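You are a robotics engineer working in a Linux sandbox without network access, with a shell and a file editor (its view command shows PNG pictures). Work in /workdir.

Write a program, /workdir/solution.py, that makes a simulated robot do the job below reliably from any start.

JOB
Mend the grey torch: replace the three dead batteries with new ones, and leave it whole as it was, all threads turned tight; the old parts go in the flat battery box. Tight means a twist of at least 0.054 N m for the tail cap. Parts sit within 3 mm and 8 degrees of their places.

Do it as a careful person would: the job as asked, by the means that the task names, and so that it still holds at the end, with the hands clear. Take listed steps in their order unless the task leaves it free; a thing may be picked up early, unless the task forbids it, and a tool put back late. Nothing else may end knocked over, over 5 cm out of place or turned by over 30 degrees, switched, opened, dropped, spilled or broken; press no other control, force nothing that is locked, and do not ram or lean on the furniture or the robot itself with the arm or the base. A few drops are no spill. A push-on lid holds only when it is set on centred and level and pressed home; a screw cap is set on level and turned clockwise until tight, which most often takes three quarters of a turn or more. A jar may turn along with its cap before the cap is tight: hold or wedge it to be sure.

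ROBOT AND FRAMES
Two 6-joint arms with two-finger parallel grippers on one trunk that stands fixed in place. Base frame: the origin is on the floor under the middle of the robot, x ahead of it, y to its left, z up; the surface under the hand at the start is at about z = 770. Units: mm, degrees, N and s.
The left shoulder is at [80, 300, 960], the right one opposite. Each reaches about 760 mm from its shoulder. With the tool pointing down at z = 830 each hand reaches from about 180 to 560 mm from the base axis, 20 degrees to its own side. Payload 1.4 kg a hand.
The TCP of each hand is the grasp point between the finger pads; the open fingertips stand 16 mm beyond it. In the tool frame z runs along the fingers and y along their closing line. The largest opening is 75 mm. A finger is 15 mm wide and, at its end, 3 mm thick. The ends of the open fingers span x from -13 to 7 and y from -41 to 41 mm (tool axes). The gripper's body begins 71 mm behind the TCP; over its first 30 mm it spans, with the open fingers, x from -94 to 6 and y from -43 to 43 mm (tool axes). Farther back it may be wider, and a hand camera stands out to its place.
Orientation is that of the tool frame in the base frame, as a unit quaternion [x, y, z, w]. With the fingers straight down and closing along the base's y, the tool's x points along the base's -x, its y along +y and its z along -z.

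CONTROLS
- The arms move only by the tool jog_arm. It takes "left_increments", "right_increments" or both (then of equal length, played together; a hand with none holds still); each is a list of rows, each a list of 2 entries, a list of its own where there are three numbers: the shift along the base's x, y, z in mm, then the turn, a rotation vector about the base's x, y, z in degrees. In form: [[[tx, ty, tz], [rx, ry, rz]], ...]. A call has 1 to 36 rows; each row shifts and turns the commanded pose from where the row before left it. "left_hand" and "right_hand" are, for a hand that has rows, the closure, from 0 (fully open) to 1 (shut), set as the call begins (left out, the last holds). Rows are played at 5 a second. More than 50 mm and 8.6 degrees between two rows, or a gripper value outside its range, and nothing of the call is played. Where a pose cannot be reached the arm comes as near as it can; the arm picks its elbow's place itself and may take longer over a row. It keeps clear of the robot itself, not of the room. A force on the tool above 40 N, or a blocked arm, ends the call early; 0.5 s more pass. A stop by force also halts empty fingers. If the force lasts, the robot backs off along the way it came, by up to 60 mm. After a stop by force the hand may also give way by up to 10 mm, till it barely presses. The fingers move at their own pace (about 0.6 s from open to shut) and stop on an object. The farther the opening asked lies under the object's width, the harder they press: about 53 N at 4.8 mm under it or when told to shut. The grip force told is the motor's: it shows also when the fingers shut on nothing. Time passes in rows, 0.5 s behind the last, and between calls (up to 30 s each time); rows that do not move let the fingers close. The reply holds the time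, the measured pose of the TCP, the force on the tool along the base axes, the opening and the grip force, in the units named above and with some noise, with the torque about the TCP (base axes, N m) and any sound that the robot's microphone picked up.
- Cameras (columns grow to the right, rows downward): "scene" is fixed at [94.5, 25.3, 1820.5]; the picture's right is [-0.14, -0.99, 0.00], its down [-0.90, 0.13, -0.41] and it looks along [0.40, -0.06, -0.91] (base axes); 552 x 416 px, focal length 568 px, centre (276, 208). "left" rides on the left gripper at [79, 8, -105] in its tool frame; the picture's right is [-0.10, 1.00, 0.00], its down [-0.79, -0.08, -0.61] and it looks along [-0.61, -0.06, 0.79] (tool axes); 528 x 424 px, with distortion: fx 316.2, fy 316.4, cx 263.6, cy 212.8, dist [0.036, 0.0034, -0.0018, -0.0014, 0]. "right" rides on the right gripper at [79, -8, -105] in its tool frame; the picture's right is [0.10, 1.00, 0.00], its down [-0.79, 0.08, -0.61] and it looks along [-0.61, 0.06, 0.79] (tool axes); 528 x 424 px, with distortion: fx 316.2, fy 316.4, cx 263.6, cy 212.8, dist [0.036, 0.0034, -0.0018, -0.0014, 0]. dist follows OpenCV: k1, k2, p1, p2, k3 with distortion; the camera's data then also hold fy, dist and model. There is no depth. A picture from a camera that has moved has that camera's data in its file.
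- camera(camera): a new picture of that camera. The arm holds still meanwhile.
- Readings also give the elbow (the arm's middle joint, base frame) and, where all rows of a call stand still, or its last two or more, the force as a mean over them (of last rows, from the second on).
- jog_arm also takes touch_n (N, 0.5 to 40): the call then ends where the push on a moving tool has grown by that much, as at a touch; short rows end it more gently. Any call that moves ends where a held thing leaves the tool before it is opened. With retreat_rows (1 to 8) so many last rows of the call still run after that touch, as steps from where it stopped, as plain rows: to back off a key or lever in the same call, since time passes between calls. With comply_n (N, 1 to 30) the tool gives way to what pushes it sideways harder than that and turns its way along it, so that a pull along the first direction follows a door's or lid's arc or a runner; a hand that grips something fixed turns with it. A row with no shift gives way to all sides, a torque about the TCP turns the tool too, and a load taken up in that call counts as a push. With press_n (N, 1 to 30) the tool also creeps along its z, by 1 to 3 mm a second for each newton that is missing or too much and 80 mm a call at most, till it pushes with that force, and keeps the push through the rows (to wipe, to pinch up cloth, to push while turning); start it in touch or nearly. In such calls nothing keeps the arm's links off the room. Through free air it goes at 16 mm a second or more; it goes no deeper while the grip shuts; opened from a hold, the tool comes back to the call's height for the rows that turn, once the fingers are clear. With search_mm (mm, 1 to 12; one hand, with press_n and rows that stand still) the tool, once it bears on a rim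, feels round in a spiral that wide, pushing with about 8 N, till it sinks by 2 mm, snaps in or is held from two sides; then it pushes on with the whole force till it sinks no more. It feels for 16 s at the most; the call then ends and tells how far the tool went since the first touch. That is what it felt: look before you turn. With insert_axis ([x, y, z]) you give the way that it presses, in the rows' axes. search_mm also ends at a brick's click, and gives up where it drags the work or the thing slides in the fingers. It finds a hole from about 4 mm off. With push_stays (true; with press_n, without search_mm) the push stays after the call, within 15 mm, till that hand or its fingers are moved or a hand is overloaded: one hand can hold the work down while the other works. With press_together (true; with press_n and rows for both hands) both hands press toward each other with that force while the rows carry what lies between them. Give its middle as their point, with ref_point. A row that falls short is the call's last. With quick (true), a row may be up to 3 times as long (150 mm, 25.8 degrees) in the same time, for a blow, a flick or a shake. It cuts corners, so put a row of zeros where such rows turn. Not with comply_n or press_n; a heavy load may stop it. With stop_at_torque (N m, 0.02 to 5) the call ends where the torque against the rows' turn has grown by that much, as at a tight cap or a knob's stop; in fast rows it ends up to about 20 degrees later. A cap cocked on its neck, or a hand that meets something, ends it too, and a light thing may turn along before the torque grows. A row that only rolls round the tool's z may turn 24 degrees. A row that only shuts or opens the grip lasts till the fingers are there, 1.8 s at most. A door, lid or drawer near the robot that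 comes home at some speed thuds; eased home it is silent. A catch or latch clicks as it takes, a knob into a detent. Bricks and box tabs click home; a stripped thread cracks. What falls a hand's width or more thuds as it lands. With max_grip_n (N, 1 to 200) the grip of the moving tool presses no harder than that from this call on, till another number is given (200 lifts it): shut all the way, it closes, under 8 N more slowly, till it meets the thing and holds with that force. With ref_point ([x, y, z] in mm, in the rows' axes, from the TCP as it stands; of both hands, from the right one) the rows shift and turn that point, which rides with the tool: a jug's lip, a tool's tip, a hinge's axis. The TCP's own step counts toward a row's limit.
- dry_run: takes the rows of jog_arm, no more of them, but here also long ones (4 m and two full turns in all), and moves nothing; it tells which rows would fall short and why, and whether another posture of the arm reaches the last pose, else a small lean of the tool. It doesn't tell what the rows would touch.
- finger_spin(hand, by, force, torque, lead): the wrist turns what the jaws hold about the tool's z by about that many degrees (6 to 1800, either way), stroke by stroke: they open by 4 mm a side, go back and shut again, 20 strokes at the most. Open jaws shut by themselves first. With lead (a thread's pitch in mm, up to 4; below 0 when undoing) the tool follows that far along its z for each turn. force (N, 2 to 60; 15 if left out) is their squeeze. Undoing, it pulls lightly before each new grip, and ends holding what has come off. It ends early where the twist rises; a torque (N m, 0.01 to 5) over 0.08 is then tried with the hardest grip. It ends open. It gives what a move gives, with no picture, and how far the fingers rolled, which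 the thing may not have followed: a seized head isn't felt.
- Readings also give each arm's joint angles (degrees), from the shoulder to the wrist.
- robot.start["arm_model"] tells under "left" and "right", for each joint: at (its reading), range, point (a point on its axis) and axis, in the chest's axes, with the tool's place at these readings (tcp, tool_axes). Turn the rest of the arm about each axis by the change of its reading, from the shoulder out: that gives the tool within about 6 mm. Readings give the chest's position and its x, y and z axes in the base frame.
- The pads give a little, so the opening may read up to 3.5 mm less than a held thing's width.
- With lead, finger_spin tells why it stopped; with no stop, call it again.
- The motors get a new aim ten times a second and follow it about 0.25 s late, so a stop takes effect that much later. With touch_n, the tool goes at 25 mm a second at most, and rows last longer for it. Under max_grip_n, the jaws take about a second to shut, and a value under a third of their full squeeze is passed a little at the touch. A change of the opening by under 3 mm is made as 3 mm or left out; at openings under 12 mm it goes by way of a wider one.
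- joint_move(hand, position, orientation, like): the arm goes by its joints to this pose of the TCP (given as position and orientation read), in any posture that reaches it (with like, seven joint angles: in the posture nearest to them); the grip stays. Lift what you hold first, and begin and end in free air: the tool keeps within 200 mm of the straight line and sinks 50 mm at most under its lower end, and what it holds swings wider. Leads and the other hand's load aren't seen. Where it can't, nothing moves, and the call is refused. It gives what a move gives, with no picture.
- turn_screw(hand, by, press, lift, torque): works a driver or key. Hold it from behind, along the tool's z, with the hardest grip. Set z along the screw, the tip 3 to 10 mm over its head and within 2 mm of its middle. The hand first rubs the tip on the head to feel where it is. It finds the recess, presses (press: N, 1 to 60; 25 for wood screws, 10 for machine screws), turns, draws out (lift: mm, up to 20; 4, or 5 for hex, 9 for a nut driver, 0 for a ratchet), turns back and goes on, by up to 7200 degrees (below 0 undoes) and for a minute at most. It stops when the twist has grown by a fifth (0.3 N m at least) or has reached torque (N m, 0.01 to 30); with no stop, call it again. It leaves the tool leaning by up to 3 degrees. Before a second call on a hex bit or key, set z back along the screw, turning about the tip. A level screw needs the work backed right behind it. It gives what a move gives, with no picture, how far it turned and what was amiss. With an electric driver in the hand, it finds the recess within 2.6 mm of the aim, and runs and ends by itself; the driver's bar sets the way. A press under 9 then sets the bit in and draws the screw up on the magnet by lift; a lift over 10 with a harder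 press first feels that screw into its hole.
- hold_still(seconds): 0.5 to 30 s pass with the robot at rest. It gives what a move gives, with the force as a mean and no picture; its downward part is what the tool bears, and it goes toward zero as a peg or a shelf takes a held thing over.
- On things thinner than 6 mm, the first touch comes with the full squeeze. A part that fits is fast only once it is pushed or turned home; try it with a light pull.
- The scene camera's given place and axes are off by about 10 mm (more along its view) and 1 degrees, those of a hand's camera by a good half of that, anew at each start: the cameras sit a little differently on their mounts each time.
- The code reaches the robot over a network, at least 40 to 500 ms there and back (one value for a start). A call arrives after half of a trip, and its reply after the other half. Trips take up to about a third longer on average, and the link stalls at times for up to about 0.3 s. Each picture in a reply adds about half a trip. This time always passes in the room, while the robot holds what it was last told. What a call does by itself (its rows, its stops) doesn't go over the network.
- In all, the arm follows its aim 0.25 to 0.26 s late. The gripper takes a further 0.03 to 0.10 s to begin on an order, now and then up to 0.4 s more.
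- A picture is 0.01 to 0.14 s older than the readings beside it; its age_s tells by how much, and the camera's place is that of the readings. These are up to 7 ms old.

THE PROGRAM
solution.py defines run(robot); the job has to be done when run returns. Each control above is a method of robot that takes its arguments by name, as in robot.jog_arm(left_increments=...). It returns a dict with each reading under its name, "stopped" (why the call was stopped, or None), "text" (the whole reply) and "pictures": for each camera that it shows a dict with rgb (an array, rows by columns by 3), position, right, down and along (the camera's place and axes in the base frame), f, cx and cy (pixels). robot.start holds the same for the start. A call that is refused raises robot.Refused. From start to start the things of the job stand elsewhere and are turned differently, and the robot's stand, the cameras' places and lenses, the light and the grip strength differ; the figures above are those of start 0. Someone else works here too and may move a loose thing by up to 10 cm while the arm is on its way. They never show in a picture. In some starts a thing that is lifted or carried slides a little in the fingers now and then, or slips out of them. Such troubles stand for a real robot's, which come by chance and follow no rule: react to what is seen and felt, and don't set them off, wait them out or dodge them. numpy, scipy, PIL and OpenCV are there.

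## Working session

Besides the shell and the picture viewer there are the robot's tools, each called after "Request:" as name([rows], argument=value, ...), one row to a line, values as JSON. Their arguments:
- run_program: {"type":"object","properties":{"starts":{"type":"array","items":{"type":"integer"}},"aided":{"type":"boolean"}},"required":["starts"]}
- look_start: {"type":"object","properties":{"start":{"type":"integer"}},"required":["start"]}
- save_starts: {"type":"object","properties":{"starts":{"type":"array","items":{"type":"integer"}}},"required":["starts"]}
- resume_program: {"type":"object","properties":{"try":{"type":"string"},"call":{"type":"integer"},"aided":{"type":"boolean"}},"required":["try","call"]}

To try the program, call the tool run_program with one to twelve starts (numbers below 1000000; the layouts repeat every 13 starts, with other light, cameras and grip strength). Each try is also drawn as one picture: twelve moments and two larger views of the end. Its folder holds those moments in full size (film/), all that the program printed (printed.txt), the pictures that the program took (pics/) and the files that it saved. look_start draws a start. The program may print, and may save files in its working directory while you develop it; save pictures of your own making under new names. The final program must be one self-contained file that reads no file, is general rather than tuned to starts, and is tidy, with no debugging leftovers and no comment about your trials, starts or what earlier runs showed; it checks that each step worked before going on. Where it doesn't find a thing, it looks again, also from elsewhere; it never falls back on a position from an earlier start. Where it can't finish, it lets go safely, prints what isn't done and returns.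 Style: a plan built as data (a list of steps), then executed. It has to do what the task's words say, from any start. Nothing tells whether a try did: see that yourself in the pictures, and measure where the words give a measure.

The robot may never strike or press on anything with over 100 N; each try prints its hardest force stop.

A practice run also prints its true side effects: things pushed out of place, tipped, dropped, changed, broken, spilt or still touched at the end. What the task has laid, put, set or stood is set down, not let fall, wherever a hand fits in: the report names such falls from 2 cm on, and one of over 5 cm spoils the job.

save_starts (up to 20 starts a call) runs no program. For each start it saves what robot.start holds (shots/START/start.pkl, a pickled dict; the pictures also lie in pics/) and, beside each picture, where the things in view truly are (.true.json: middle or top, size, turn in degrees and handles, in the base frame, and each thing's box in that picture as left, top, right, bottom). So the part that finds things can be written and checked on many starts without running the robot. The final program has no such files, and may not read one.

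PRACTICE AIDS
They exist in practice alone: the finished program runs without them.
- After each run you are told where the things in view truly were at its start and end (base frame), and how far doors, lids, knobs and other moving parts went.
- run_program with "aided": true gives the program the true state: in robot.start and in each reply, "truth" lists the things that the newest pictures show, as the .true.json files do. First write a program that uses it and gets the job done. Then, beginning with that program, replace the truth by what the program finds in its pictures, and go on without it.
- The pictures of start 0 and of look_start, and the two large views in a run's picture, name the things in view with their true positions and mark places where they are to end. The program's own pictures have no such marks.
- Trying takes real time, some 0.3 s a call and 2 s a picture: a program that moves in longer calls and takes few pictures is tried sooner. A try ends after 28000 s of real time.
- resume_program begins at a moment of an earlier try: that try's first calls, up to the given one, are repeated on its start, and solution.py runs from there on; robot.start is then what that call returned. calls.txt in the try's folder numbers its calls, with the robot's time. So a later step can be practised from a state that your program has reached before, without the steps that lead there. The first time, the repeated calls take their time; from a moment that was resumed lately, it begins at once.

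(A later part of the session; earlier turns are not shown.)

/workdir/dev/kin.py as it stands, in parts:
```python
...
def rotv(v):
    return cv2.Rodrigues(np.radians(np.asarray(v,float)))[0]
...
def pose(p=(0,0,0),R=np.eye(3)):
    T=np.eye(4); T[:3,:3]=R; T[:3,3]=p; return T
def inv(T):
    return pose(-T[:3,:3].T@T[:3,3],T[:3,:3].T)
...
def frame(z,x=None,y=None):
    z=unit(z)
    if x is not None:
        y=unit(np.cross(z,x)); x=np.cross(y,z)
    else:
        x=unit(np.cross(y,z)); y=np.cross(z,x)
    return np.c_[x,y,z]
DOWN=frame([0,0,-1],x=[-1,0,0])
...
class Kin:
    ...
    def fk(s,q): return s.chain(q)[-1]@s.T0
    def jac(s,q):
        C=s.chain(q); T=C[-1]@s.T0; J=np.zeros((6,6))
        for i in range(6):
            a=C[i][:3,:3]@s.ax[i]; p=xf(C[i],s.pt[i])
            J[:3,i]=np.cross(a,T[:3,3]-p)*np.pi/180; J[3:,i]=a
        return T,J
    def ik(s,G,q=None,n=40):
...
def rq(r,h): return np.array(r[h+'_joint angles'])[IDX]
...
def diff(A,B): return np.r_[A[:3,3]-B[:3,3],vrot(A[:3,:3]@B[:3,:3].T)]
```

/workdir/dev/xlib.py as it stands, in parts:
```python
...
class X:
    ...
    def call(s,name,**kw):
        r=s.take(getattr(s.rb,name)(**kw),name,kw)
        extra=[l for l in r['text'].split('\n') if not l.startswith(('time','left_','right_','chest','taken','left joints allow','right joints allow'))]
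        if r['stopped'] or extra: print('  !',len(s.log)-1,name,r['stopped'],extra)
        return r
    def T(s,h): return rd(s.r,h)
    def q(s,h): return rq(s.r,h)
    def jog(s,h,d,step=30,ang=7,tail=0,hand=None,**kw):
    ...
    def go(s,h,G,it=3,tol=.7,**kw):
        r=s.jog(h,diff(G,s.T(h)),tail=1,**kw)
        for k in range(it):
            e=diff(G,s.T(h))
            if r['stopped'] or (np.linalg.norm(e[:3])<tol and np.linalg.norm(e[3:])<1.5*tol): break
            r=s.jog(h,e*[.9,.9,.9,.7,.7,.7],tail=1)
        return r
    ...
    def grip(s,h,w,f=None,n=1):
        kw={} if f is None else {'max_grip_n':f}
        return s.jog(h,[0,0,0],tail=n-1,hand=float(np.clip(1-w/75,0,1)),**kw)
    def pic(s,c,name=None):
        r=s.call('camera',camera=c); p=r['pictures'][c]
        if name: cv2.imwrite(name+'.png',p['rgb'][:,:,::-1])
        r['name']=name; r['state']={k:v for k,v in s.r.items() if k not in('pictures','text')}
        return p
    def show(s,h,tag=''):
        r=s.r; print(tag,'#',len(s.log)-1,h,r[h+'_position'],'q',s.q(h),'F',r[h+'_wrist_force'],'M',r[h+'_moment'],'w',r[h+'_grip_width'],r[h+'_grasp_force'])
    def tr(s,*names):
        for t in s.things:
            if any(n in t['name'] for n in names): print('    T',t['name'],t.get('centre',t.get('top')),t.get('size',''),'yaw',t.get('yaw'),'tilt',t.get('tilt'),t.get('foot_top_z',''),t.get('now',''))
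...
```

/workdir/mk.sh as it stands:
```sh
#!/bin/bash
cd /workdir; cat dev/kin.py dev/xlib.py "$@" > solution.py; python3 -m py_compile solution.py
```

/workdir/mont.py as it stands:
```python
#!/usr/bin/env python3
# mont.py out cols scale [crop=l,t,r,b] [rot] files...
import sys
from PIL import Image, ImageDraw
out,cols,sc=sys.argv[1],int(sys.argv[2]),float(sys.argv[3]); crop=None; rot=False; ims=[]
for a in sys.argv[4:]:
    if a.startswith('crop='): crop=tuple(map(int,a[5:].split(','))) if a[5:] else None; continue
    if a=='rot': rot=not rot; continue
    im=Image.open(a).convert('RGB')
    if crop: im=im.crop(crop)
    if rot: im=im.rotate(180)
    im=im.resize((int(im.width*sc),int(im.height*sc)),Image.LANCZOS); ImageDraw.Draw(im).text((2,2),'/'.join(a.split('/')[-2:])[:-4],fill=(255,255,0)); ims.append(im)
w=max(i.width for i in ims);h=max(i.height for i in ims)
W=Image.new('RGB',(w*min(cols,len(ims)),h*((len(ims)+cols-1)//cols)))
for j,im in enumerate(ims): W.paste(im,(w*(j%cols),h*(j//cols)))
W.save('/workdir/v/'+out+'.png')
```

View /workdir/v/a.png

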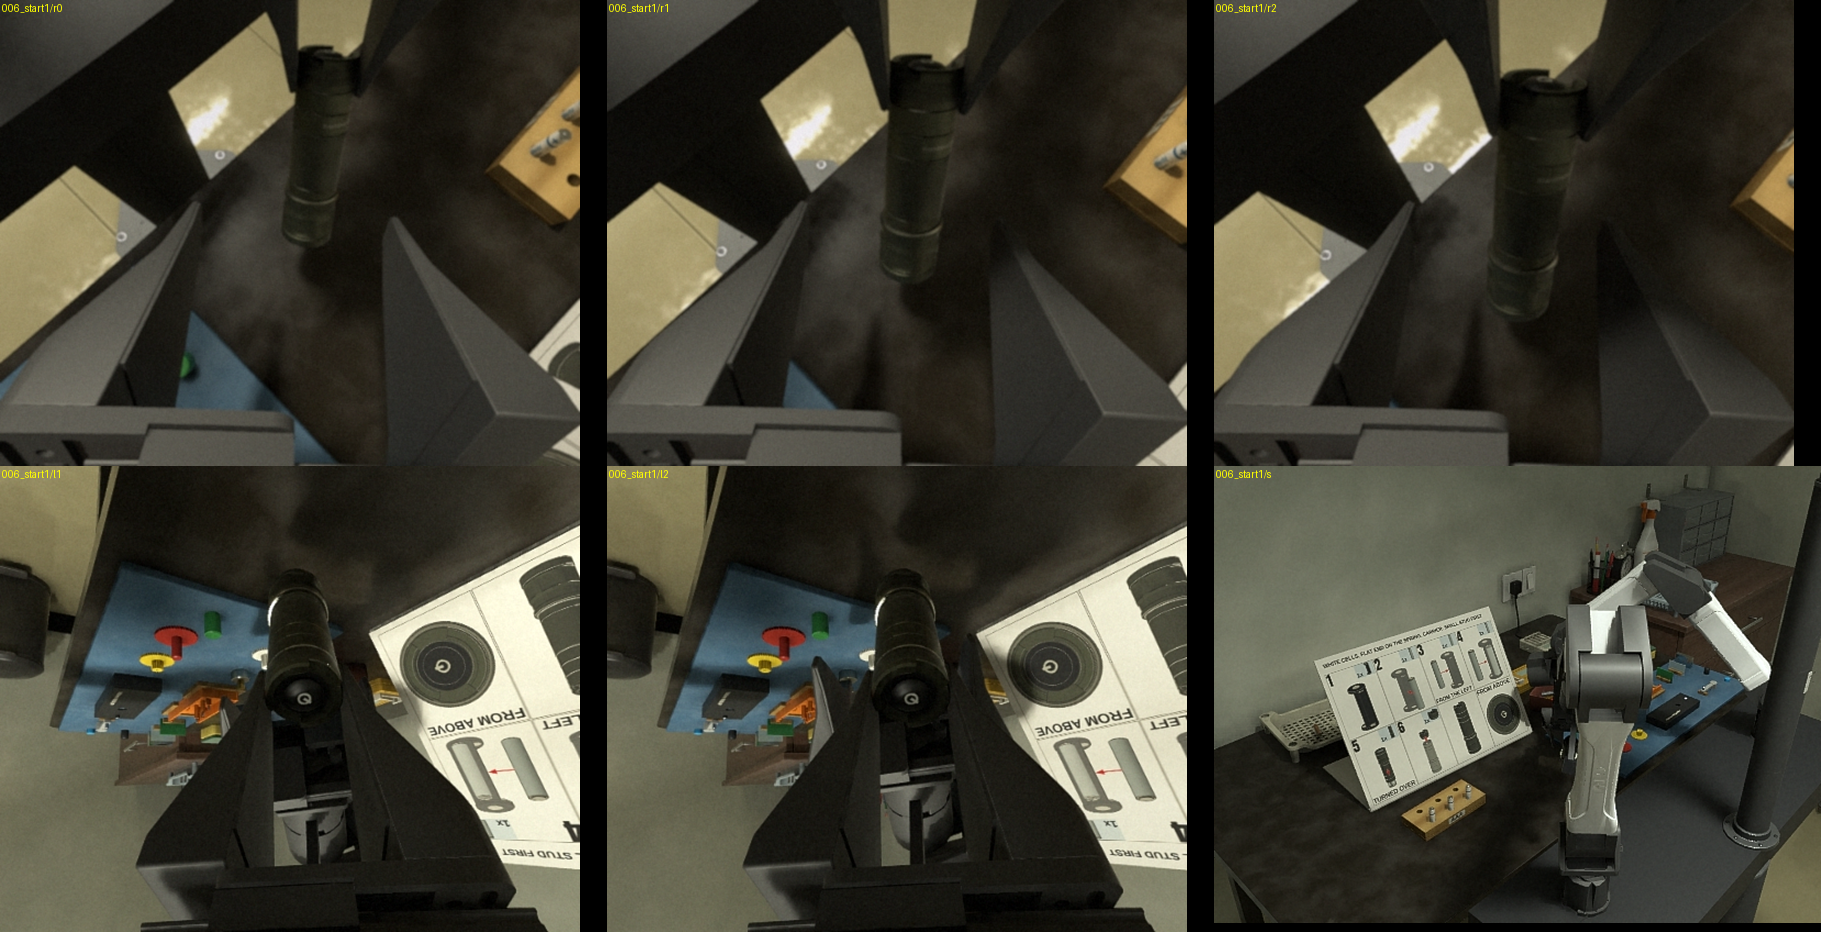

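```bash
cd /workdir && cat >> dev/xlib.py <<'EOF'
def dirv(az,el): return np.array([np.cos(np.radians(az))*np.cos(np.radians(el)),np.sin(np.radians(az))*np.cos(np.radians(el)),np.sin(np.radians(el))])
L,R='left','right'
def tool(x,h,d):
    M=x.T(h)[:3,:3]; d=np.r_[d,0,0,0][:6]; return np.r_[M@d[:3],M@d[3:]]
EOF
cat > dev/e4.py <<'EOF'
def main(x):
    x.jog(R,tool(x,R,[0,0,6])); x.pic(L,'l0')
    x.grip(R,0,200,n=3); x.show(R); x.show(L); x.pic(R,'r0'); x.tr('tail','zoom')
    for k in range(3):
        r=x.call('finger_spin',hand=L,by=-720,lead=-1,force=30); x.show(L); x.show(R); x.pic(R,f'r{k+1}'); x.tr('tail','zoom','carrier')
        if 'off' in r['text']: break
EOF
./mk.sh dev/e4.py
```

```text
(no output)
```

Request:
resume_program(try="006_start1", call=53, aided=true)

```text
start 1: the program ran to its end; ended at 113 s after 10 calls; force stops 0; side effects: none; picture: runs/007_start1/film.png
truly, at the start (base frame, mm): torch middle [342.0, 147.0, 822.0], turned -41.0 degrees; new white battery middle [408.0, 299.0, 798.0], turned 150.0 degrees; new white battery middle [409.0, 254.0, 798.0], turned 150.0 degrees; new white battery middle [410.0, 209.0, 798.0], turned 150.0 degrees; tail cap middle [342.0, 147.0, 867.0], turned -41.0 degrees; lower case middle [415.0, -355.0, 796.0], turned -90.0 degrees; battery stand middle [427.0, 254.0, 781.0], turned -89.0 degrees; assembly board middle [355.0, -355.0, 779.0], turned -90.0 degrees; dynamo middle [415.0, -220.0, 791.0], turned -90.0 degrees; upper case middle [305.0, -355.0, 792.0], turned -90.0 degrees; middle gear middle [310.0, -220.0, 786.0], turned -90.0 degrees; untested alkaline battery middle [539.0, -317.0, 779.0], turned 157.0 degrees; test battery box middle [542.0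, -330.0, 791.0], turned -95.0 degrees; small gear middle [415.0, -155.0, 788.0], turned -90.0 degrees; untested alkaline battery middle [550.0, -295.0, 779.0], turned -3.0 degrees; untested alkaline battery middle [542.0, -356.0, 779.0], turned 17.0 degrees
truly, at the end (base frame, mm): torch middle [273.0, 75.0, 786.0], turned 31.0 degrees; new white battery middle [408.0, 299.0, 798.0], turned 150.0 degrees; new white battery middle [409.0, 254.0, 798.0], turned 150.0 degrees; new white battery middle [410.0, 209.0, 798.0], turned 150.0 degrees; tail cap middle [250.0, 113.0, 785.0], turned 31.0 degrees; grey torch zoom head middle [291.0, 43.0, 786.0], slid to 0.0 (shut 0.0, open 14.0); grey torch button middle [246.0, 120.0, 784.0], slid to -0.0 (shut 0.0, open 2.0); storage cell middle [325.0, -103.0, 789.0], turned -90.0 degrees; drive gear middle [310.0, -155.0, 792.0], turned -90.0 degrees; small gear middle [415.0, -155.0, 788.0], turned -90.0 degrees; middle gear middle [310.0, -220.0, 786.0], turned -90.0 degrees; battery stand middle [427.0, 254.0, 781.0], turned -89.0 degrees; dynamo middle [415.0, -220.0, 791.0], turned -90.0 degrees; torch leaflet middle [608.0, 134.0, 903.0], turned -94.0 degrees; flat alkaline battery middle [558.0, -197.0, 800.0], turned -120.0 degrees; flat battery box middle [557.0, -197.0, 791.0], turned -70.0 degrees
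truly, parts that move: grey torch button slides from 0 (shut) to 2 (open) mm: -0 at the start, -0 to -0 on the way, -0 at the end; grey torch zoom head slides from 0 (shut) to 14 (open) mm: 0 at the start, 0 to 0 on the way, 0 at the end
 # 3 right [302.1, 33.8, 884.6] q [32.  41.3 92.8 54.  40.5 78.6] F [-3.7, -1.3, 1.7] M [-0.06, -0.06, 0.07] w 0.0 42.6
 # 3 left [273.4, 57.4, 918.4] q [ 47.8 -11.1 134.9  17.2  87.8  -2. ] F [1.5, -1.1, 0.5] M [0.07, 0.09, 0.03] w 28.3 26.5
    T tail cap [280.0, 65.0, 901.0] [29.0, 29.0, 18.0] yaw -98.0 tilt 35 [882.0, 920.0] 
    T grey torch zoom head [310.0, 29.0, 834.0]  yaw None tilt None  0.0
  ! 5 finger_spin the grip shut on nothing ['fingers rolled: -100.0', 'strokes: 2', 'stopped: the grip shut on nothing']
 # 5 left [276.9, 43.5, 918.4] q [ 58.6 -12.7 142.    9.3  94.2 -64.1] F [-0.8, 2.6, 1.3] M [0.02, 0.01, -0.01] w 0.0 40.6
 # 5 right [301.6, 36.5, 884.0] q [32.4 41.5 92.7 53.4 40.3 78.9] F [-1.0, -0.7, 1.1] M [-0.01, -0.05, 0.02] w 0.0 43.5
    T tail cap [250.0, 113.0, 785.0] [29.0, 29.0, 18.0] yaw 31.0 tilt 91 [765.0, 804.0] 
    T grey torch zoom head [291.0, 43.0, 786.0]  yaw None tilt None  0.0
  ! 7 finger_spin the jaws are shut, and hold nothing ['fingers rolled: 0.0', 'strokes: 0', 'stopped: the jaws are shut, and hold nothing']
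 # 7 left [276.9, 43.4, 918.5] q [ 58.6 -12.7 142.    9.3  94.2 -64.1] F [-0.1, 1.7, 1.1] M [0.0, 0.04, 0.0] w 0.0 40.6
 # 7 right [301.5, 36.5, 884.0] q [32.4 41.5 92.7 53.4 40.3 78.9] F [0.0, -0.6, 0.0] M [-0.01, -0.01, 0.02] w 0.0 43.3
    T tail cap [250.0, 113.0, 785.0] [29.0, 29.0, 18.0] yaw 31.0 tilt 91 [765.0, 804.0] 
    T grey torch zoom head [291.0, 43.0, 786.0]  yaw None tilt None  0.0
  ! 9 finger_spin the jaws are shut, and hold nothing ['fingers rolled: 0.0', 'strokes: 0', 'stopped: the jaws are shut, and hold nothing']
 # 9 left [276.9, 43.4, 918.5] q [ 58.6 -12.7 142.    9.3  94.2 -64.1] F [-0.2, 2.0, -0.4] M [0.06, 0.04, 0.04] w 0.0 40.2
 # 9 right [301.5, 36.5, 883.9] q [32.4 41.5 92.7 53.4 40.3 78.9] F [-0.9, -0.7, 0.1] M [-0.01, -0.05, 0.02] w 0.0 42.8
    T tail cap [250.0, 113.0, 785.0] [29.0, 29.0, 18.0] yaw 31.0 tilt 91 [765.0, 804.0] 
    T grey torch zoom head [291.0, 43.0, 786.0]  yaw None tilt None  0.0
```

```bash
cd /workdir && d=runs/007_start1; sed -i 's/    if rot: im=im.rotate(180)/    if rot: im=im.rotate(180)\n    if gam: im=im.point(lambda v:int(255*(v\/255)**.55))/; s/rot=False; ims/rot=False; gam=False; ims/; s/    if a==.rot.: rot=not rot; continue/    if a=="rot": rot=not rot; continue\n    if a=="gam": gam=not gam; continue/' mont.py; ./mont.py a 3 2 gam crop=130,20,430,320 $d/l0.png runs/006_start1/r2.png $d/r0.png
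```

```text
(no output)
```

View /workdir/v/a.png

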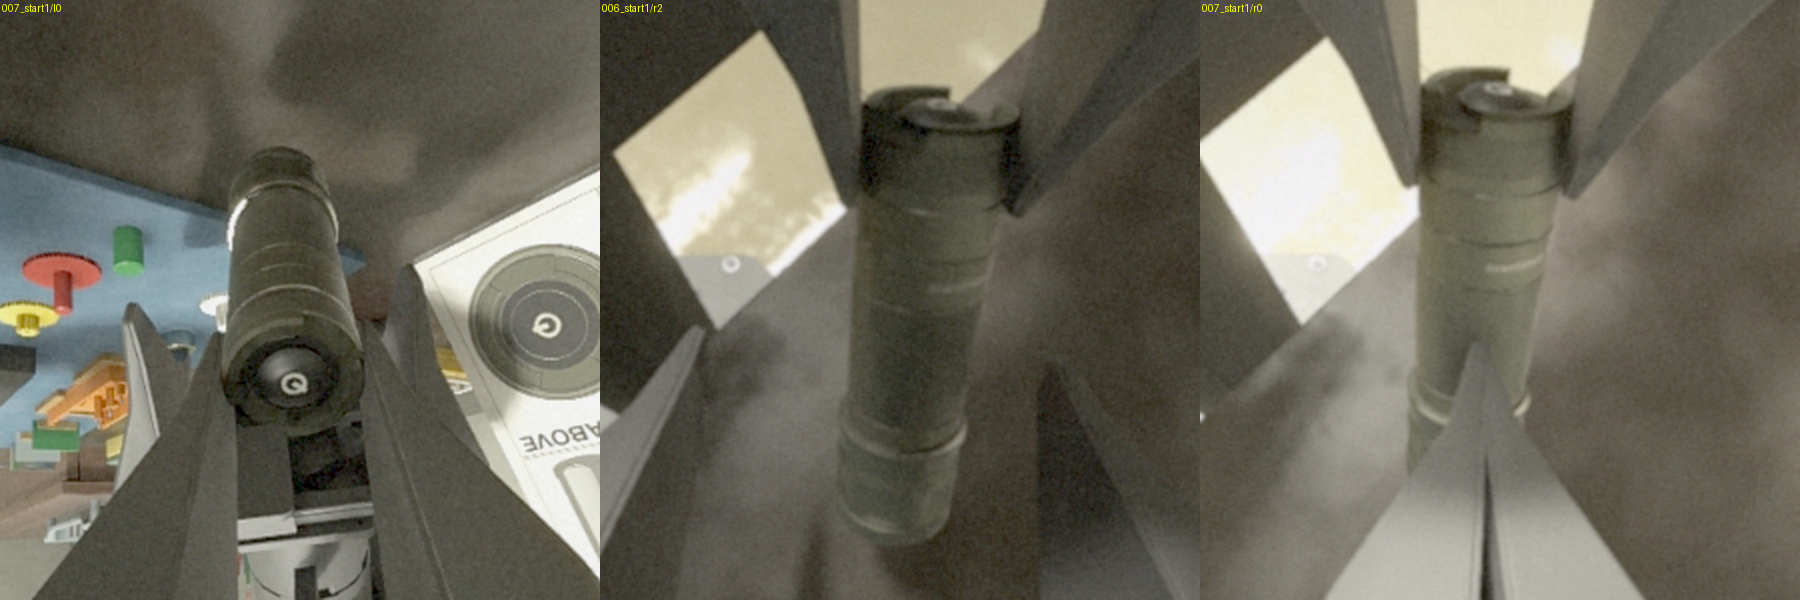

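```bash
cd /workdir && cat > dev/e4.py <<'EOF'
def main(x):
    x.go(R,x.T(R)@pose([0,3,20])); x.pic(L,'l0')
    x.grip(R,0,200,n=3); x.show(R); x.show(L); x.pic(R,'r0'); x.tr('tail','zoom')
    if x.r['right_grip_width']<20: return
    for k in range(3):
        r=x.call('finger_spin',hand=L,by=-720,lead=-1,force=30); x.show(L); x.show(R); x.pic(R,f'r{k+1}'); x.tr('tail','zoom','carrier')
        if 'stopped' in r['text']: break
EOF
./mk.sh dev/e4.py
```

```text
(no output)
```

Request:
resume_program(try="006_start1", call=53, aided=true)

```text
start 1: the program ran to its end; ended at 302 s after 13 calls; force stops 0; side effects: torch is still touched; torch head is still touched; picture: runs/008_start1/film.png
truly, at the start (base frame, mm): torch middle [342.0, 147.0, 822.0], turned -41.0 degrees; new white battery middle [408.0, 299.0, 798.0], turned 150.0 degrees; new white battery middle [409.0, 254.0, 798.0], turned 150.0 degrees; new white battery middle [410.0, 209.0, 798.0], turned 150.0 degrees; tail cap middle [342.0, 147.0, 867.0], turned -41.0 degrees; lower case middle [415.0, -355.0, 796.0], turned -90.0 degrees; battery stand middle [427.0, 254.0, 781.0], turned -89.0 degrees; assembly board middle [355.0, -355.0, 779.0], turned -90.0 degrees; dynamo middle [415.0, -220.0, 791.0], turned -90.0 degrees; upper case middle [305.0, -355.0, 792.0], turned -90.0 degrees; middle gear middle [310.0, -220.0, 786.0], turned -90.0 degrees; untested alkaline battery middle [539.0, -317.0, 779.0], turned 157.0 degrees; test battery box middle [542.0, -330.0, 791.0], turned -95.0 degrees; small gear middle [415.0, -155.0, 788.0], turned -90.0 degrees; untested alkaline battery middle [550.0, -295.0, 779.0], turned -3.0 degrees; untested alkaline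 battery middle [542.0, -356.0, 779.0], turned 17.0 degrees
truly, at the end (base frame, mm): torch middle [301.0, 17.0, 836.0], turned -87.0 degrees; new white battery middle [408.0, 299.0, 798.0], turned 150.0 degrees; new white battery middle [409.0, 254.0, 798.0], turned 150.0 degrees; new white battery middle [410.0, 209.0, 798.0], turned 150.0 degrees; tail cap middle [280.0, 40.0, 870.0], turned 62.0 degrees; grey torch button middle [277.0, 44.0, 876.0], slid to -0.0 (shut 0.0, open 2.0); grey torch zoom head middle [318.0, -1.0, 809.0], slid to 0.2 (shut 0.0, open 14.0); storage cell middle [325.0, -103.0, 789.0], turned -90.0 degrees; drive gear middle [310.0, -155.0, 792.0], turned -90.0 degrees; small gear middle [415.0, -155.0, 788.0], turned -90.0 degrees; middle gear middle [310.0, -220.0, 786.0], turned -90.0 degrees; dynamo middle [415.0, -220.0, 791.0], turned -90.0 degrees; battery stand middle [427.0, 254.0, 781.0], turned -89.0 degrees; torch leaflet middle [608.0, 134.0, 903.0], turned -94.0 degrees; flat battery box middle [557.0, -197.0, 791.0], turned -70.0 degrees; upper case middle [305.0, -355.0, 792.0], turned -90.0 degrees
truly, parts that move: grey torch button slides from 0 (shut) to 2 (open) mm: -0 at the start, -0 to -0 on the way, -0 at the end; grey torch zoom head slides from 0 (shut) to 14 (open) mm: 0 at the start, 0 to 0.2 on the way, 0.2 at the end
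 # 6 right [291.7, 43.4, 870.6] q [34.  42.3 94.7 49.8 40.3 81.2] F [-0.4, -1.3, 1.0] M [0.06, -0.07, -0.1] w 29.7 55.5
 # 6 left [275.5, 53.9, 921.5] q [ 47.8 -11.1 134.7  16.5  87.6  -1.9] F [0.6, -1.2, 1.1] M [0.0, 0.11, 0.05] w 28.3 27.5
    T tail cap [282.0, 61.0, 904.0] [29.0, 29.0, 18.0] yaw -99.0 tilt 38 [884.0, 924.0] 
    T grey torch zoom head [313.0, 22.0, 840.0]  yaw None tilt None  0.0
  ! 8 finger_spin None ['fingers rolled: -163.0', 'strokes: 6']
 # 8 left [266.3, 54.4, 911.8] q [ 38.9 -17.9 151.5   6.6  83.5 102.3] F [0.7, 1.5, -0.4] M [-0.05, 0.05, 0.04] w 75.0 0.2
 # 8 right [286.7, 33.3, 857.1] q [34.  42.6 95.3 51.  44.1 79. ] F [0.3, -0.6, 0.3] M [0.06, 0.05, -0.02] w 28.3 47.8
    T tail cap [276.0, 52.0, 890.0] [29.0, 29.0, 18.0] yaw 53.0 tilt 38 [871.0, 908.0] 
    T grey torch zoom head [307.0, 12.0, 825.0]  yaw None tilt None  0.1
  ! 10 finger_spin None ['fingers rolled: -206.0', 'strokes: 3']
 # 10 left [266.0, 49.5, 906.7] q [ 40.8 -16.8 152.4   4.6  85.3 108.6] F [-0.7, 0.5, 0.5] M [-0.03, 0.03, 0.02] w 75.0 0.0
 # 10 right [291.8, 27.3, 848.2] q [33.5 42.8 95.5 50.  46.8 77.3] F [0.2, -0.3, 0.4] M [0.03, 0.04, -0.04] w 28.0 47.9
    T tail cap [278.0, 45.0, 881.0] [29.0, 29.0, 18.0] yaw -106.0 tilt 39 [861.0, 901.0] 
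    T grey torch zoom head [313.0, 6.0, 817.0]  yaw None tilt None  0.2
  ! 12 finger_spin the grip shut on nothing ['fingers rolled: -160.0', 'strokes: 2', 'stopped: the grip shut on nothing']
 # 12 left [274.5, 42.5, 911.1] q [ 40.6 -14.5 149.3   3.6  85.9  95.6] F [-1.4, 0.6, 0.1] M [0.02, 0.01, 0.01] w 0.0 17.1
 # 12 right [295.8, 21.4, 839.2] q [33.1 42.9 95.6 49.3 49.7 76.6] F [-0.2, -1.3, -0.8] M [-0.05, -0.02, 0.01] w 28.0 47.4
    T tail cap [280.0, 40.0, 870.0] [29.0, 29.0, 18.0] yaw 62.0 tilt 42 [851.0, 890.0] 
    T grey torch zoom head [318.0, -1.0, 809.0]  yaw None tilt None  0.2
```

```bash
cd /workdir
cat > dev/e5.py <<'EOF'
def main(x):
    cmd={h:x.T(h) for h in (L,R)}; rec=[]
    def to(G,tag,tail=0):
        d={h:diff(G[h],cmd[h]) for h in G}
        n=int(max(max(1,np.ceil(np.linalg.norm(v[:3])/25),np.ceil(np.linalg.norm(v[3:])/6)) for v in d.values()))
        x.call('jog_arm',**{h+'_increments':[[list(v[:3]/n),list(v[3:]/n)]]*n+[[[0,0,0],[0,0,0]]]*tail for h,v in d.items()})
        cmd.update(G); rec.append((tag,dict(cmd),x.r))
    to({L:pose([350,230,930],DOWN),R:pose([330,-150,960],DOWN)},'a')
    a=dirv(130,50); zr=dirv(130,-40)
    to({R:pose([300,0,900],frame(zr,x=a))},'b')
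    for k in range(3):
        x.call('hold_still',seconds=5); rec.append(('hold',dict(cmd),x.r))
    for k in range(2): to({L:cmd[L]},'zeroL')
    for k in range(2): to({R:cmd[R]},'zeroR')
    q0={h:x.kin[h].ik(cmd[h],x.q(h))[0] for h in (L,R)}
    for j in range(6):
        amp=1 if j<3 else 2
        for k,s in enumerate((1,2,3,4,3,2,1,0,-1,-2,-3,-4,-3,-2,-1,0)):
            to({h:x.kin[h].fk(q0[h]+np.eye(6)[j]*s*amp) for h in (L,R)},f'j{j}')
            if k in (7,15): x.pic(L,f'l{j}_{k}'); x.pic(R,f'r{j}_{k}')
    pickle.dump(rec,open('rec.pkl','wb'))
EOF
./mk.sh dev/e5.py
```

```text
(no output)
```

Request:
run_program(starts=[1])

```text
start 1: the program ran to its end; ended at 110 s after 129 calls; force stops 0; side effects: none; picture: runs/009_start1/film.png
truly, at the start (base frame, mm): torch middle [342.0, 147.0, 822.0], turned -41.0 degrees; new white battery middle [408.0, 299.0, 798.0], turned 150.0 degrees; new white battery middle [409.0, 254.0, 798.0], turned 150.0 degrees; new white battery middle [410.0, 209.0, 798.0], turned 150.0 degrees; tail cap middle [342.0, 147.0, 867.0], turned -41.0 degrees; lower case middle [415.0, -355.0, 796.0], turned -90.0 degrees; battery stand middle [427.0, 254.0, 781.0], turned -89.0 degrees; assembly board middle [355.0, -355.0, 779.0], turned -90.0 degrees; dynamo middle [415.0, -220.0, 791.0], turned -90.0 degrees; upper case middle [305.0, -355.0, 792.0], turned -90.0 degrees; middle gear middle [310.0, -220.0, 786.0], turned -90.0 degrees; untested alkaline battery middle [539.0, -317.0, 779.0], turned 157.0 degrees; test battery box middle [542.0, -330.0, 791.0], turned -95.0 degrees; small gear middle [415.0, -155.0, 788.0], turned -90.0 degrees; untested alkaline battery middle [550.0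, -295.0, 779.0], turned -3.0 degrees; untested alkaline battery middle [542.0, -356.0, 779.0], turned 17.0 degrees
truly, at the end (base frame, mm): torch middle [342.0, 147.0, 822.0], turned -41.0 degrees; new white battery middle [408.0, 299.0, 798.0], turned 150.0 degrees; new white battery middle [409.0, 254.0, 798.0], turned 150.0 degrees; new white battery middle [410.0, 209.0, 798.0], turned 150.0 degrees; tail cap middle [342.0, 147.0, 867.0], turned -41.0 degrees; grey torch button middle [342.0, 147.0, 875.0], slid to -0.0 (shut 0.0, open 2.0); storage cell middle [325.0, -103.0, 789.0], turned -90.0 degrees; grey torch zoom head middle [342.0, 147.0, 786.0], slid to 0.0 (shut 0.0, open 14.0); battery stand middle [427.0, 254.0, 781.0], turned -89.0 degrees; drive gear middle [310.0, -155.0, 792.0], turned -90.0 degrees; middle gear middle [310.0, -220.0, 786.0], turned -90.0 degrees; dynamo middle [415.0, -220.0, 791.0], turned -90.0 degrees; torch leaflet middle [608.0, 134.0, 903.0], turned -94.0 degrees; flat battery box middle [557.0, -197.0, 791.0], turned -70.0 degrees; upper case middle [305.0, -355.0, 792.0], turned -90.0 degrees; assembly board middle [355.0, -355.0, 779.0], turned -90.0 degrees
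truly, parts that move: grey torch zoom head slides from 0 (shut) to 14 (open) mm: 0 at the start, 0 to 0 on the way, 0 at the end; grey torch button slides from 0 (shut) to 2 (open) mm: -0 at the start, -0 to -0 on the way, -0 at the end
```

```bash
cd /workdir && cat > dev/a5.py <<'EOF'
import sys,pickle; sys.path.insert(0,'/workdir/dev')
from kin import *
import importlib.util
np.set_printoptions(precision=2,suppress=True,linewidth=200)
d=sys.argv[1]
rec=pickle.load(open(d+'/rec.pkl','rb')); st=pickle.load(open(d+'/log.pkl','rb'))[0][2]
for h in ('left','right'):
    k=Kin(st,h); rows=[]
    for tag,cmd,r in rec:
        q=rq(r,h); qc=k.ik(cmd[h],q)[0]; T,J=k.jac(q)
        tau=J[:3].T@np.array(r[h+'_wrist_force'])*180/np.pi/1000+J[3:].T@np.array(r[h+'_moment'])
        rows.append((tag,q,qc,tau))
        if tag[0]!='j': print(h,tag,q,'q-qc',q-qc,'tau',tau)
    for j in range(6):
        S=[r for r in rows if r[0]==f'j{j}']; c0=S[-1][2][j]
        print(h,j,'qc ',np.array([r[2][j]-c0 for r in S]).round(1)) if j in (0,3) else 0
        print(h,j,'q  ',np.array([r[1][j]-c0 for r in S]).round(1))
        print(h,j,'tau',np.array([r[3][j] for r in S]))
EOF
python3 dev/a5.py runs/009_start1; python3 -c "import matplotlib; print(matplotlib.__version__)"
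```

```text
left a [11.5 17.6 96.8 65.8 90.4 11. ] q-qc [-0.35  1.6  -0.87 -0.53  0.39 -0.85] tau [-0.21 -0.68 -1.92 -1.29  0.16 -0.02]
left b [11.6 17.4 97.2 65.9 90.4 11.5] q-qc [-0.25  1.4  -0.47 -0.43  0.39 -0.35] tau [-0.12 -0.28 -1.67 -1.36  0.12 -0.09]
left hold [11.6 17.4 97.2 65.9 90.4 11.5] q-qc [-0.25  1.4  -0.47 -0.43  0.39 -0.35] tau [-0.41 -0.29 -1.59 -1.24  0.23 -0.03]
left hold [11.6 17.3 97.3 65.9 90.4 11.5] q-qc [-0.25  1.3  -0.37 -0.43  0.39 -0.35] tau [-0.18 -0.31 -1.52 -1.17  0.12 -0.06]
left hold [11.7 17.2 97.4 65.9 90.4 11.5] q-qc [-0.15  1.2  -0.27 -0.43  0.39 -0.35] tau [-0.37 -0.14 -1.43 -1.24  0.23 -0.05]
left zeroL [11.7 17.2 97.4 65.9 90.4 11.5] q-qc [-0.15  1.2  -0.27 -0.43  0.39 -0.35] tau [ 0.11 -0.37 -1.44 -1.05 -0.03  0.  ]
left zeroL [11.7 17.2 97.4 65.9 90.4 11.5] q-qc [-0.15  1.2  -0.27 -0.43  0.39 -0.35] tau [-0.26 -0.35 -1.31 -0.94  0.16 -0.05]
left zeroR [11.7 17.2 97.4 65.9 90.4 11.5] q-qc [-0.15  1.2  -0.27 -0.43  0.39 -0.35] tau [ 0.09 -0.08 -1.22 -1.06  0.   -0.01]
left zeroR [11.7 17.2 97.4 65.9 90.4 11.5] q-qc [-0.15  1.2  -0.27 -0.43  0.39 -0.35] tau [-0.24 -0.18 -1.44 -1.21  0.15 -0.04]
left 0 qc  [ 1.  2.  3.  4.  3.  2.  1.  0. -1. -2. -3. -4. -3. -2. -1.  0.]
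left 0 q   [ 0.6  1.6  2.7  3.6  3.3  2.2  1.3  0.3 -0.9 -1.7 -2.9 -3.7 -3.4 -2.6 -1.6 -0.7]
left 0 tau [-0.08 -0.26 -0.16 -0.22  0.59  0.03  0.32 -0.05 -0.05  0.23 -0.09  0.1  -0.07 -0.18 -0.28 -0.37]
left 1 q   [ 1.1  1.2  2.2  3.1  3.2  3.1  2.   1.4  0.1 -0.7 -1.8 -2.5 -2.7 -2.7 -1.8 -1. ]
left 1 tau [-0.05  0.13 -0.08  0.11  0.02  0.16 -0.44  0.05 -0.19 -0.12  0.03  0.03 -0.   -0.68 -0.1  -0.1 ]
left 2 q   [ 0.4  1.3  2.3  3.4  3.4  3.   2.   1.2  0.  -1.2 -1.9 -3.1 -3.1 -3.  -1.5 -0.3]
left 2 tau [-0.42 -0.32 -0.34 -0.36  0.88  1.59  1.72  1.83  1.92  1.55  1.79  2.07  0.93 -0.4  -0.19 -0.5 ]
left 3 qc  [ 2.  4.  6.  8.  6.  4.  2. -0. -2. -4. -6. -8. -6. -4. -2.  0.]
left 3 q   [ 1.3  2.9  5.2  6.8  6.7  4.7  2.7  0.7 -1.4 -3.3 -5.4 -7.2 -7.2 -5.2 -3.1 -1. ]
left 3 tau [ 0.24 -0.28  0.62  0.    0.37  0.07  0.45  0.61  0.38  0.31  0.3   0.06 -0.03 -0.18 -0.09 -0.02]
left 4 q   [ 1.   2.9  4.9  6.8  6.7  5.   3.   1.1 -0.9 -3.  -4.9 -6.9 -6.6 -5.  -2.6 -1. ]
left 4 tau [-0.13 -0.19  0.05 -0.13  0.15  0.07  0.07  0.17  0.05  0.08  0.15  0.18 -0.    0.04  0.18  0.21]
left 5 q   [ 1.   2.9  4.9  6.9  6.7  4.8  2.8  0.8 -1.4 -3.1 -5.1 -7.  -6.8 -4.9 -3.  -1. ]
left 5 tau [-0.04 -0.06 -0.06 -0.08  0.03  0.01  0.04  0.1   0.04  0.05  0.04  0.05 -0.08 -0.12 -0.08 -0.05]
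right a [25.2 17.7 90.6 72.5 90.1 24.2] q-qc [-0.32  1.    0.71 -0.9   0.1  -1.32] tau [ 0.09  0.46  0.05 -0.38  0.01  0.01]
right b [27.7 37.2 93.7 63.1 43.6 69.9] q-qc [-0.28 -0.79 -1.25  2.11  2.12 -1.78] tau [-0.51 -0.76 -0.29  0.2  -0.09 -0.06]
right hold [27.8 37.2 93.8 62.2 42.7 71.2] q-qc [-0.18 -0.79 -1.15  1.21  1.22 -0.48] tau [-0.18 -0.69 -0.53  0.01 -0.23  0.03]
right hold [27.8 37.2 93.9 62.2 42.7 71.2] q-qc [-0.18 -0.79 -1.05  1.21  1.22 -0.48] tau [ 0.01 -0.57 -0.17  0.17 -0.12 -0.06]
right hold [27.8 37.3 93.9 62.2 42.6 71.2] q-qc [-0.18 -0.69 -1.05  1.21  1.12 -0.48] tau [-0.03 -0.57 -0.27  0.13 -0.14 -0.01]
right zeroL [27.9 37.3 93.9 62.2 42.6 71.2] q-qc [-0.08 -0.69 -1.05  1.21  1.12 -0.48] tau [-0.16 -0.72 -0.35  0.1  -0.14 -0.06]
right zeroL [27.9 37.3 93.9 62.2 42.6 71.2] q-qc [-0.08 -0.69 -1.05  1.21  1.12 -0.48] tau [ 0.01 -0.38 -0.06  0.17 -0.05 -0.05]
right zeroR [27.9 37.3 93.9 62.2 42.6 71.2] q-qc [-0.08 -0.69 -1.05  1.21  1.12 -0.48] tau [-0.12 -0.18  0.07  0.12  0.06 -0.06]
right zeroR [27.9 37.3 93.9 62.2 42.6 71.2] q-qc [-0.08 -0.69 -1.05  1.21  1.12 -0.48] tau [-0.06 -0.57 -0.29  0.09 -0.16 -0.02]
right 0 qc  [ 1.  2.  3.  4.  3.  2.  1.  0. -1. -2. -3. -4. -3. -2. -1.  0.]
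right 0 q   [ 0.8  1.8  2.8  3.7  3.4  2.3  1.4  0.5 -0.6 -1.4 -2.6 -3.5 -3.1 -2.2 -1.2 -0.2]
right 0 tau [-0.48 -0.52 -0.63  0.11  0.11  0.26  0.07  0.21 -0.04  0.28  0.05  0.69 -0.31 -0.29  0.26  0.37]
right 1 q   [ 0.   0.9  2.   3.   3.   2.9  2.8  1.2  0.6 -0.7 -1.9 -2.5 -2.5 -2.4 -2.4 -1.5]
right 1 tau [-0.87 -0.44 -0.81 -0.09 -0.07  0.07  0.24  0.1   0.63  0.14  0.19  0.5   0.03 -0.29 -0.44 -0.96]
right 2 q   [ 0.6  1.6  2.8  3.6  3.6  2.5  1.4  0.8 -0.  -1.5 -2.3 -3.6 -3.6 -2.7 -1.4 -1.1]
right 2 tau [-0.2  -0.38 -0.26 -0.45  1.14  1.25  1.31  1.28  0.93  1.23  1.22  1.33 -0.29 -0.05 -0.15 -0.2 ]
right 3 qc  [ 2.  4.  6.  8.  6.  4.  2.  0. -2. -4. -6. -8. -6. -4. -2.  0.]
right 3 q   [ 1.4  3.4  5.5  7.6  7.   5.5  3.5  1.  -0.8 -2.8 -4.9 -7.1 -6.8 -4.7 -2.6 -0.4]
right 3 tau [ 0.08  0.23  0.19  0.22  0.21  0.57  0.32  0.11  0.11  0.19  0.16  0.11 -0.22 -0.24  0.03  0.01]
right 4 q   [ 0.9  2.8  5.1  6.8  7.   5.3  3.5  1.6 -0.5 -2.6 -4.5 -6.4 -6.5 -5.2 -2.9 -1.1]
right 4 tau [-0.38 -0.1  -0.13 -0.18 -0.1   0.12  0.26  0.17 -0.06 -0.14 -0.1  -0.06 -0.01 -0.25 -0.18 -0.24]
right 5 q   [ 1.2  2.7  5.1  6.9  6.7  4.6  2.9  0.6 -1.2 -3.3 -5.2 -7.4 -7.3 -5.2 -2.9 -0.8]
right 5 tau [-0.03 -0.17 -0.08 -0.1  -0.03 -0.08  0.06 -0.01  0.12 -0.04  0.15 -0.01 -0.18 -0.08 -0.06  0.09]Traceback (most recent call last):
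  File "<string>", line 1, in <module>
    import matplotlib; print(matplotlib.__version__)
    ^^^^^^^^^^^^^^^^^
ModuleNotFoundError: No module named 'matplotlib'
```

```bash
cd /workdir
cat >> dev/xlib.py <<'EOF'
BAND=np.array([.35,1.1,.6,.8,1.,.9])
def _init(s):
    if not hasattr(s,'cmd'):
        s.cmd={h:s.T(h) for h in (L,R)}; s.side={h:np.zeros(6) for h in (L,R)}
def _to(s,G,step=25,ang=7,tail=0,**kw):
    _init(s); d={h:diff(G[h],s.cmd[h]) for h in G}; q0={h:s.q(h) for h in G}
    n=int(max(max(1,np.ceil(np.linalg.norm(v[:3])/step),np.ceil(np.linalg.norm(v[3:])/ang)) for v in d.values()))
    r=s.call('jog_arm',**{h+'_increments':[[list(v[:3]/n),list(v[3:]/n)]]*n+[[[0,0,0],[0,0,0]]]*tail for h,v in d.items()},**kw)
    for h in G:
        dq=s.kin[h].ik(G[h],s.q(h))[0]-s.kin[h].ik(pose(G[h][:3,3]-d[h][:3]/min(n,3),rotv(-d[h][3:]/min(n,3))@G[h][:3,:3]),s.q(h))[0]
        s.side[h]=np.clip(s.side[h]+dq/BAND,-1,1)
    s.cmd.update(G); return r
def _settle(s,G,tol=.6,rt=.8,it=8,v=False):
    _init(s)
    for k in range(it):
        new={}
        for h in G:
            e=diff(G[h],s.T(h))
            if v: print('   e',h,e)
            if np.linalg.norm(e[:3])<tol and np.linalg.norm(e[3:])<rt: continue
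            J=s.kin[h].jac(s.q(h))[1]; W=np.array([1,1,1,.8,.8,.8]); A=J*W[:,None]
            dq=np.linalg.solve(A.T@A+.02*np.eye(6),A.T@(e*W))
            act=np.abs(dq)*np.linalg.norm(A,axis=0)>.35*tol
            if not act.any(): continue
            B=A[:,act]; dq[:]=0; dq[act]=np.linalg.solve(B.T@B+.02*np.eye(act.sum()),B.T@(e*W))
            dc=dq+act*.75*BAND*(np.sign(dq)-s.side[h])
            d=J@dc; new[h]=pose(s.cmd[h][:3,3]+d[:3],rotv(d[3:])@s.cmd[h][:3,:3])
        if not new: break
        _to(s,new,tail=1)
def _go(s,h,G,it=8,tol=.6,v=False,**kw):
    _init(s); d=diff(G,s.T(h)); r=_to(s,{h:pose(s.cmd[h][:3,3]+d[:3],rotv(d[3:])@s.cmd[h][:3,:3])},tail=2,**kw)
    if not r['stopped']: _settle(s,{h:G},tol=tol,it=it,v=v)
def _jog(s,h,d,hand=None,**kw):
    _init(s); d=np.r_[d,0,0,0][:6].astype(float)
    if hand is not None: kw[h+'_hand']=hand
    return _to(s,{h:pose(s.cmd[h][:3,3]+d[:3],rotv(d[3:])@s.cmd[h][:3,:3])},**kw)
X.to=_to; X.settle=_settle; X.go=_go; X.jog=_jog
EOF
cat > dev/e6.py <<'EOF'
def main(x):
    GR=x.T(R); GL=x.T(L)@pose([0,0,-1]); x.show(L); x.show(R)
    x.grip(L,45,30)
    GL=GL@pose([0,0,0],rotv([0,0,80]))
    x.go(L,GL,v=True)
    for k in range(9):
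        x.settle({L:GL,R:GR}); x.grip(L,0,30,n=2); w=x.r['left_grip_width']
        x.jog(L,tool(x,L,[0,0,-1,0,0,-175]),ang=8,tail=1); x.show(L)
        x.jog(L,tool(x,L,[0,0,-10]),tail=1); x.show(L); print(w,(inv(x.T(R))@x.T(L))[:3,3]); x.pic(R,f'r{k}'); x.tr('tail','zoom','carrier')
        if (inv(x.T(R))@x.T(L))[0,3]>(inv(GR)@GL)[0,3]+8: break
        x.jog(L,tool(x,L,[0,0,10]))
        x.grip(L,45); x.go(L,GL,it=0)
EOF
./mk.sh dev/e6.py; cat runs/008_start1/calls.txt | tail -9
```

```text
58 59.3 s camera
59 61.0 s jog_arm
60 61.1 s camera
61 152.1 s finger_spin
62 152.3 s camera
63 225.2 s finger_spin
64 225.3 s camera
65 301.4 s finger_spin
66 301.5 s camera
```

Request:
resume_program(try="008_start1", call=60, aided=true)

```text
start 1: the program ran to its end; ended at 231 s after 107 calls; force stops 0; side effects: torch/cap on the floor; torch is still touched; torch head is still touched; picture: runs/010_start1/film.png
truly, at the start (base frame, mm): torch middle [342.0, 147.0, 822.0], turned -41.0 degrees; new white battery middle [408.0, 299.0, 798.0], turned 150.0 degrees; new white battery middle [409.0, 254.0, 798.0], turned 150.0 degrees; new white battery middle [410.0, 209.0, 798.0], turned 150.0 degrees; tail cap middle [342.0, 147.0, 867.0], turned -41.0 degrees; lower case middle [415.0, -355.0, 796.0], turned -90.0 degrees; battery stand middle [427.0, 254.0, 781.0], turned -89.0 degrees; assembly board middle [355.0, -355.0, 779.0], turned -90.0 degrees; dynamo middle [415.0, -220.0, 791.0], turned -90.0 degrees; upper case middle [305.0, -355.0, 792.0], turned -90.0 degrees; middle gear middle [310.0, -220.0, 786.0], turned -90.0 degrees; untested alkaline battery middle [539.0, -317.0, 779.0], turned 157.0 degrees; test battery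 box middle [542.0, -330.0, 791.0], turned -95.0 degrees; small gear middle [415.0, -155.0, 788.0], turned -90.0 degrees; untested alkaline battery middle [550.0, -295.0, 779.0], turned -3.0 degrees; untested alkaline battery middle [542.0, -356.0, 779.0], turned 17.0 degrees
truly, at the end (base frame, mm): battery carrier middle [297.0, 47.0, 879.0], turned 46.0 degrees; torch middle [302.0, 40.0, 868.0], turned -89.0 degrees; new white battery middle [408.0, 299.0, 798.0], turned 150.0 degrees; new white battery middle [409.0, 254.0, 798.0], turned 150.0 degrees; new white battery middle [410.0, 209.0, 798.0], turned 150.0 degrees; tail cap middle [-80.0, 241.0, 15.0], turned -72.0 degrees; grey torch zoom head middle [314.0, 23.0, 838.0], slid to 0.1 (shut 0.0, open 14.0); storage cell middle [325.0, -103.0, 789.0], turned -90.0 degrees; drive gear middle [310.0, -155.0, 792.0], turned -90.0 degrees; small gear middle [415.0, -155.0, 788.0], turned -90.0 degrees; battery stand middle [427.0, 254.0, 781.0], turned -89.0 degrees; middle gear middle [310.0, -220.0, 786.0], turned -90.0 degrees; dynamo middle [415.0, -220.0, 791.0], turned -90.0 degrees; torch leaflet middle [608.0, 134.0, 903.0], turned -94.0 degrees; flat battery box middle [557.0, -197.0, 791.0], turned -70.0 degrees; upper case middle [305.0, -355.0, 792.0], turned -90.0 degrees
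truly, parts that move: grey torch button slides from 0 (shut) to 2 (open) mm: -0 at the start, -0 to -0 on the way, -0 at the end; grey torch zoom head slides from 0 (shut) to 14 (open) mm: 0 at the start, 0 to 0.1 on the way, 0.1 at the end
.6 [ 57.91  -4.72 -14.77]
    T tail cap [277.0, 61.0, 908.0] [29.0, 29.0, 18.0] yaw 59.0 tilt 36 [890.0, 927.0] 
    T grey torch zoom head [308.0, 24.0, 841.0]  yaw None tilt None  0.0
 # 60 left [271.8, 58.2, 921.7] q [ 35.9 -14.3 142.2  16.4  79.9  80.5] F [2.6, -1.2, 0.8] M [-0.1, -0.09, -0.21] w 28.3 27.2
 # 61 left [270.1, 60.2, 926.0] q [ 35.8 -15.7 142.3  17.5  80.1  81.5] F [4.7, -5.5, -1.5] M [0.08, 0.05, -0.17] w 28.3 26.9
28.3 [ 57.03  -4.63 -13.75]
    T tail cap [278.0, 63.0, 908.0] [29.0, 29.0, 18.0] yaw -123.0 tilt 34 [889.0, 926.0] 
    T grey torch zoom head [306.0, 26.0, 839.0]  yaw None tilt None  0.0
 # 75 left [275.8, 55.8, 914.9] q [ 36.7 -13.9 144.5  11.7  81.6  81.5] F [2.2, -1.5, 0.8] M [0.12, -0.07, -0.15] w 28.3 26.9
 # 76 left [274.9, 58.6, 921.3] q [ 36.3 -15.7 144.4  13.   81.6  81.9] F [5.2, -4.3, -2.4] M [0.11, -0.04, -0.11] w 28.3 25.7
28.3 [ 54.07  -2.22 -13.81]
    T battery carrier [292.0, 46.0, 877.0] [24.0, 24.0, 54.0] yaw 44.0 tilt 34 [848.0, 907.0] 
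    T tail cap [279.0, 62.0, 907.0] [29.0, 29.0, 18.0] yaw 49.0 tilt 36 [890.0, 924.0] 
    T grey torch zoom head [309.0, 25.0, 837.0]  yaw None tilt None  0.0
  ! 80 jog_arm None ['heard: thud']
 # 90 left [274.1, 56.1, 914.7] q [ 36.1 -15.  147.    8.3  80.3  82.5] F [2.1, -0.2, 1.7] M [0.11, -0.08, -0.29] w 28.0 25.1
 # 91 left [272.0, 60.2, 920.2] q [ 35.7 -17.1 147.1  10.2  80.2  83. ] F [4.4, -4.7, -2.2] M [0.13, -0.07, -0.16] w 28.0 27.2
28.3 [ 53.11  -5.97 -13.34]
    T battery carrier [291.0, 51.0, 878.0] [24.0, 24.0, 54.0] yaw 47.0 tilt 36 [848.0, 908.0] 
    T tail cap [-80.0, 241.0, 15.0] [29.0, 29.0, 18.0] yaw -72.0 tilt 90 [-6.0, 35.0] 
    T grey torch zoom head [309.0, 27.0, 838.0]  yaw None tilt None  0.1
  ! 105 jog_arm stopped in row 13 (left hand): the held thing left the tool; the commanded pose is now the measured one ['stopped in row 13 (left hand): the held thing left the tool; the commanded pose is now the measured one']
 # 105 left [262.6, 65.5, 911.3] q [ 45.7 -11.3 135.4  20.4  87.3  14.7] F [-1.1, 0.3, -1.3] M [0.0, 0.03, 0.07] w 0.0 0.2
 # 106 left [259.5, 69.3, 913.8] q [ 45.6 -12.3 135.3  21.9  87.3  14.2] F [-0.1, -0.5, -2.3] M [-0.05, -0.04, 0.06] w 0.0 0.0
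28.3 [ 60.09 -11.08   6.23]
    T battery carrier [297.0, 47.0, 879.0] [24.0, 24.0, 54.0] yaw 46.0 tilt 35 [849.0, 909.0] 
    T tail cap [-80.0, 241.0, 15.0] [29.0, 29.0, 18.0] yaw -72.0 tilt 90 [-6.0, 35.0] 
    T grey torch zoom head [314.0, 23.0, 838.0]  yaw None tilt None  0.1
```

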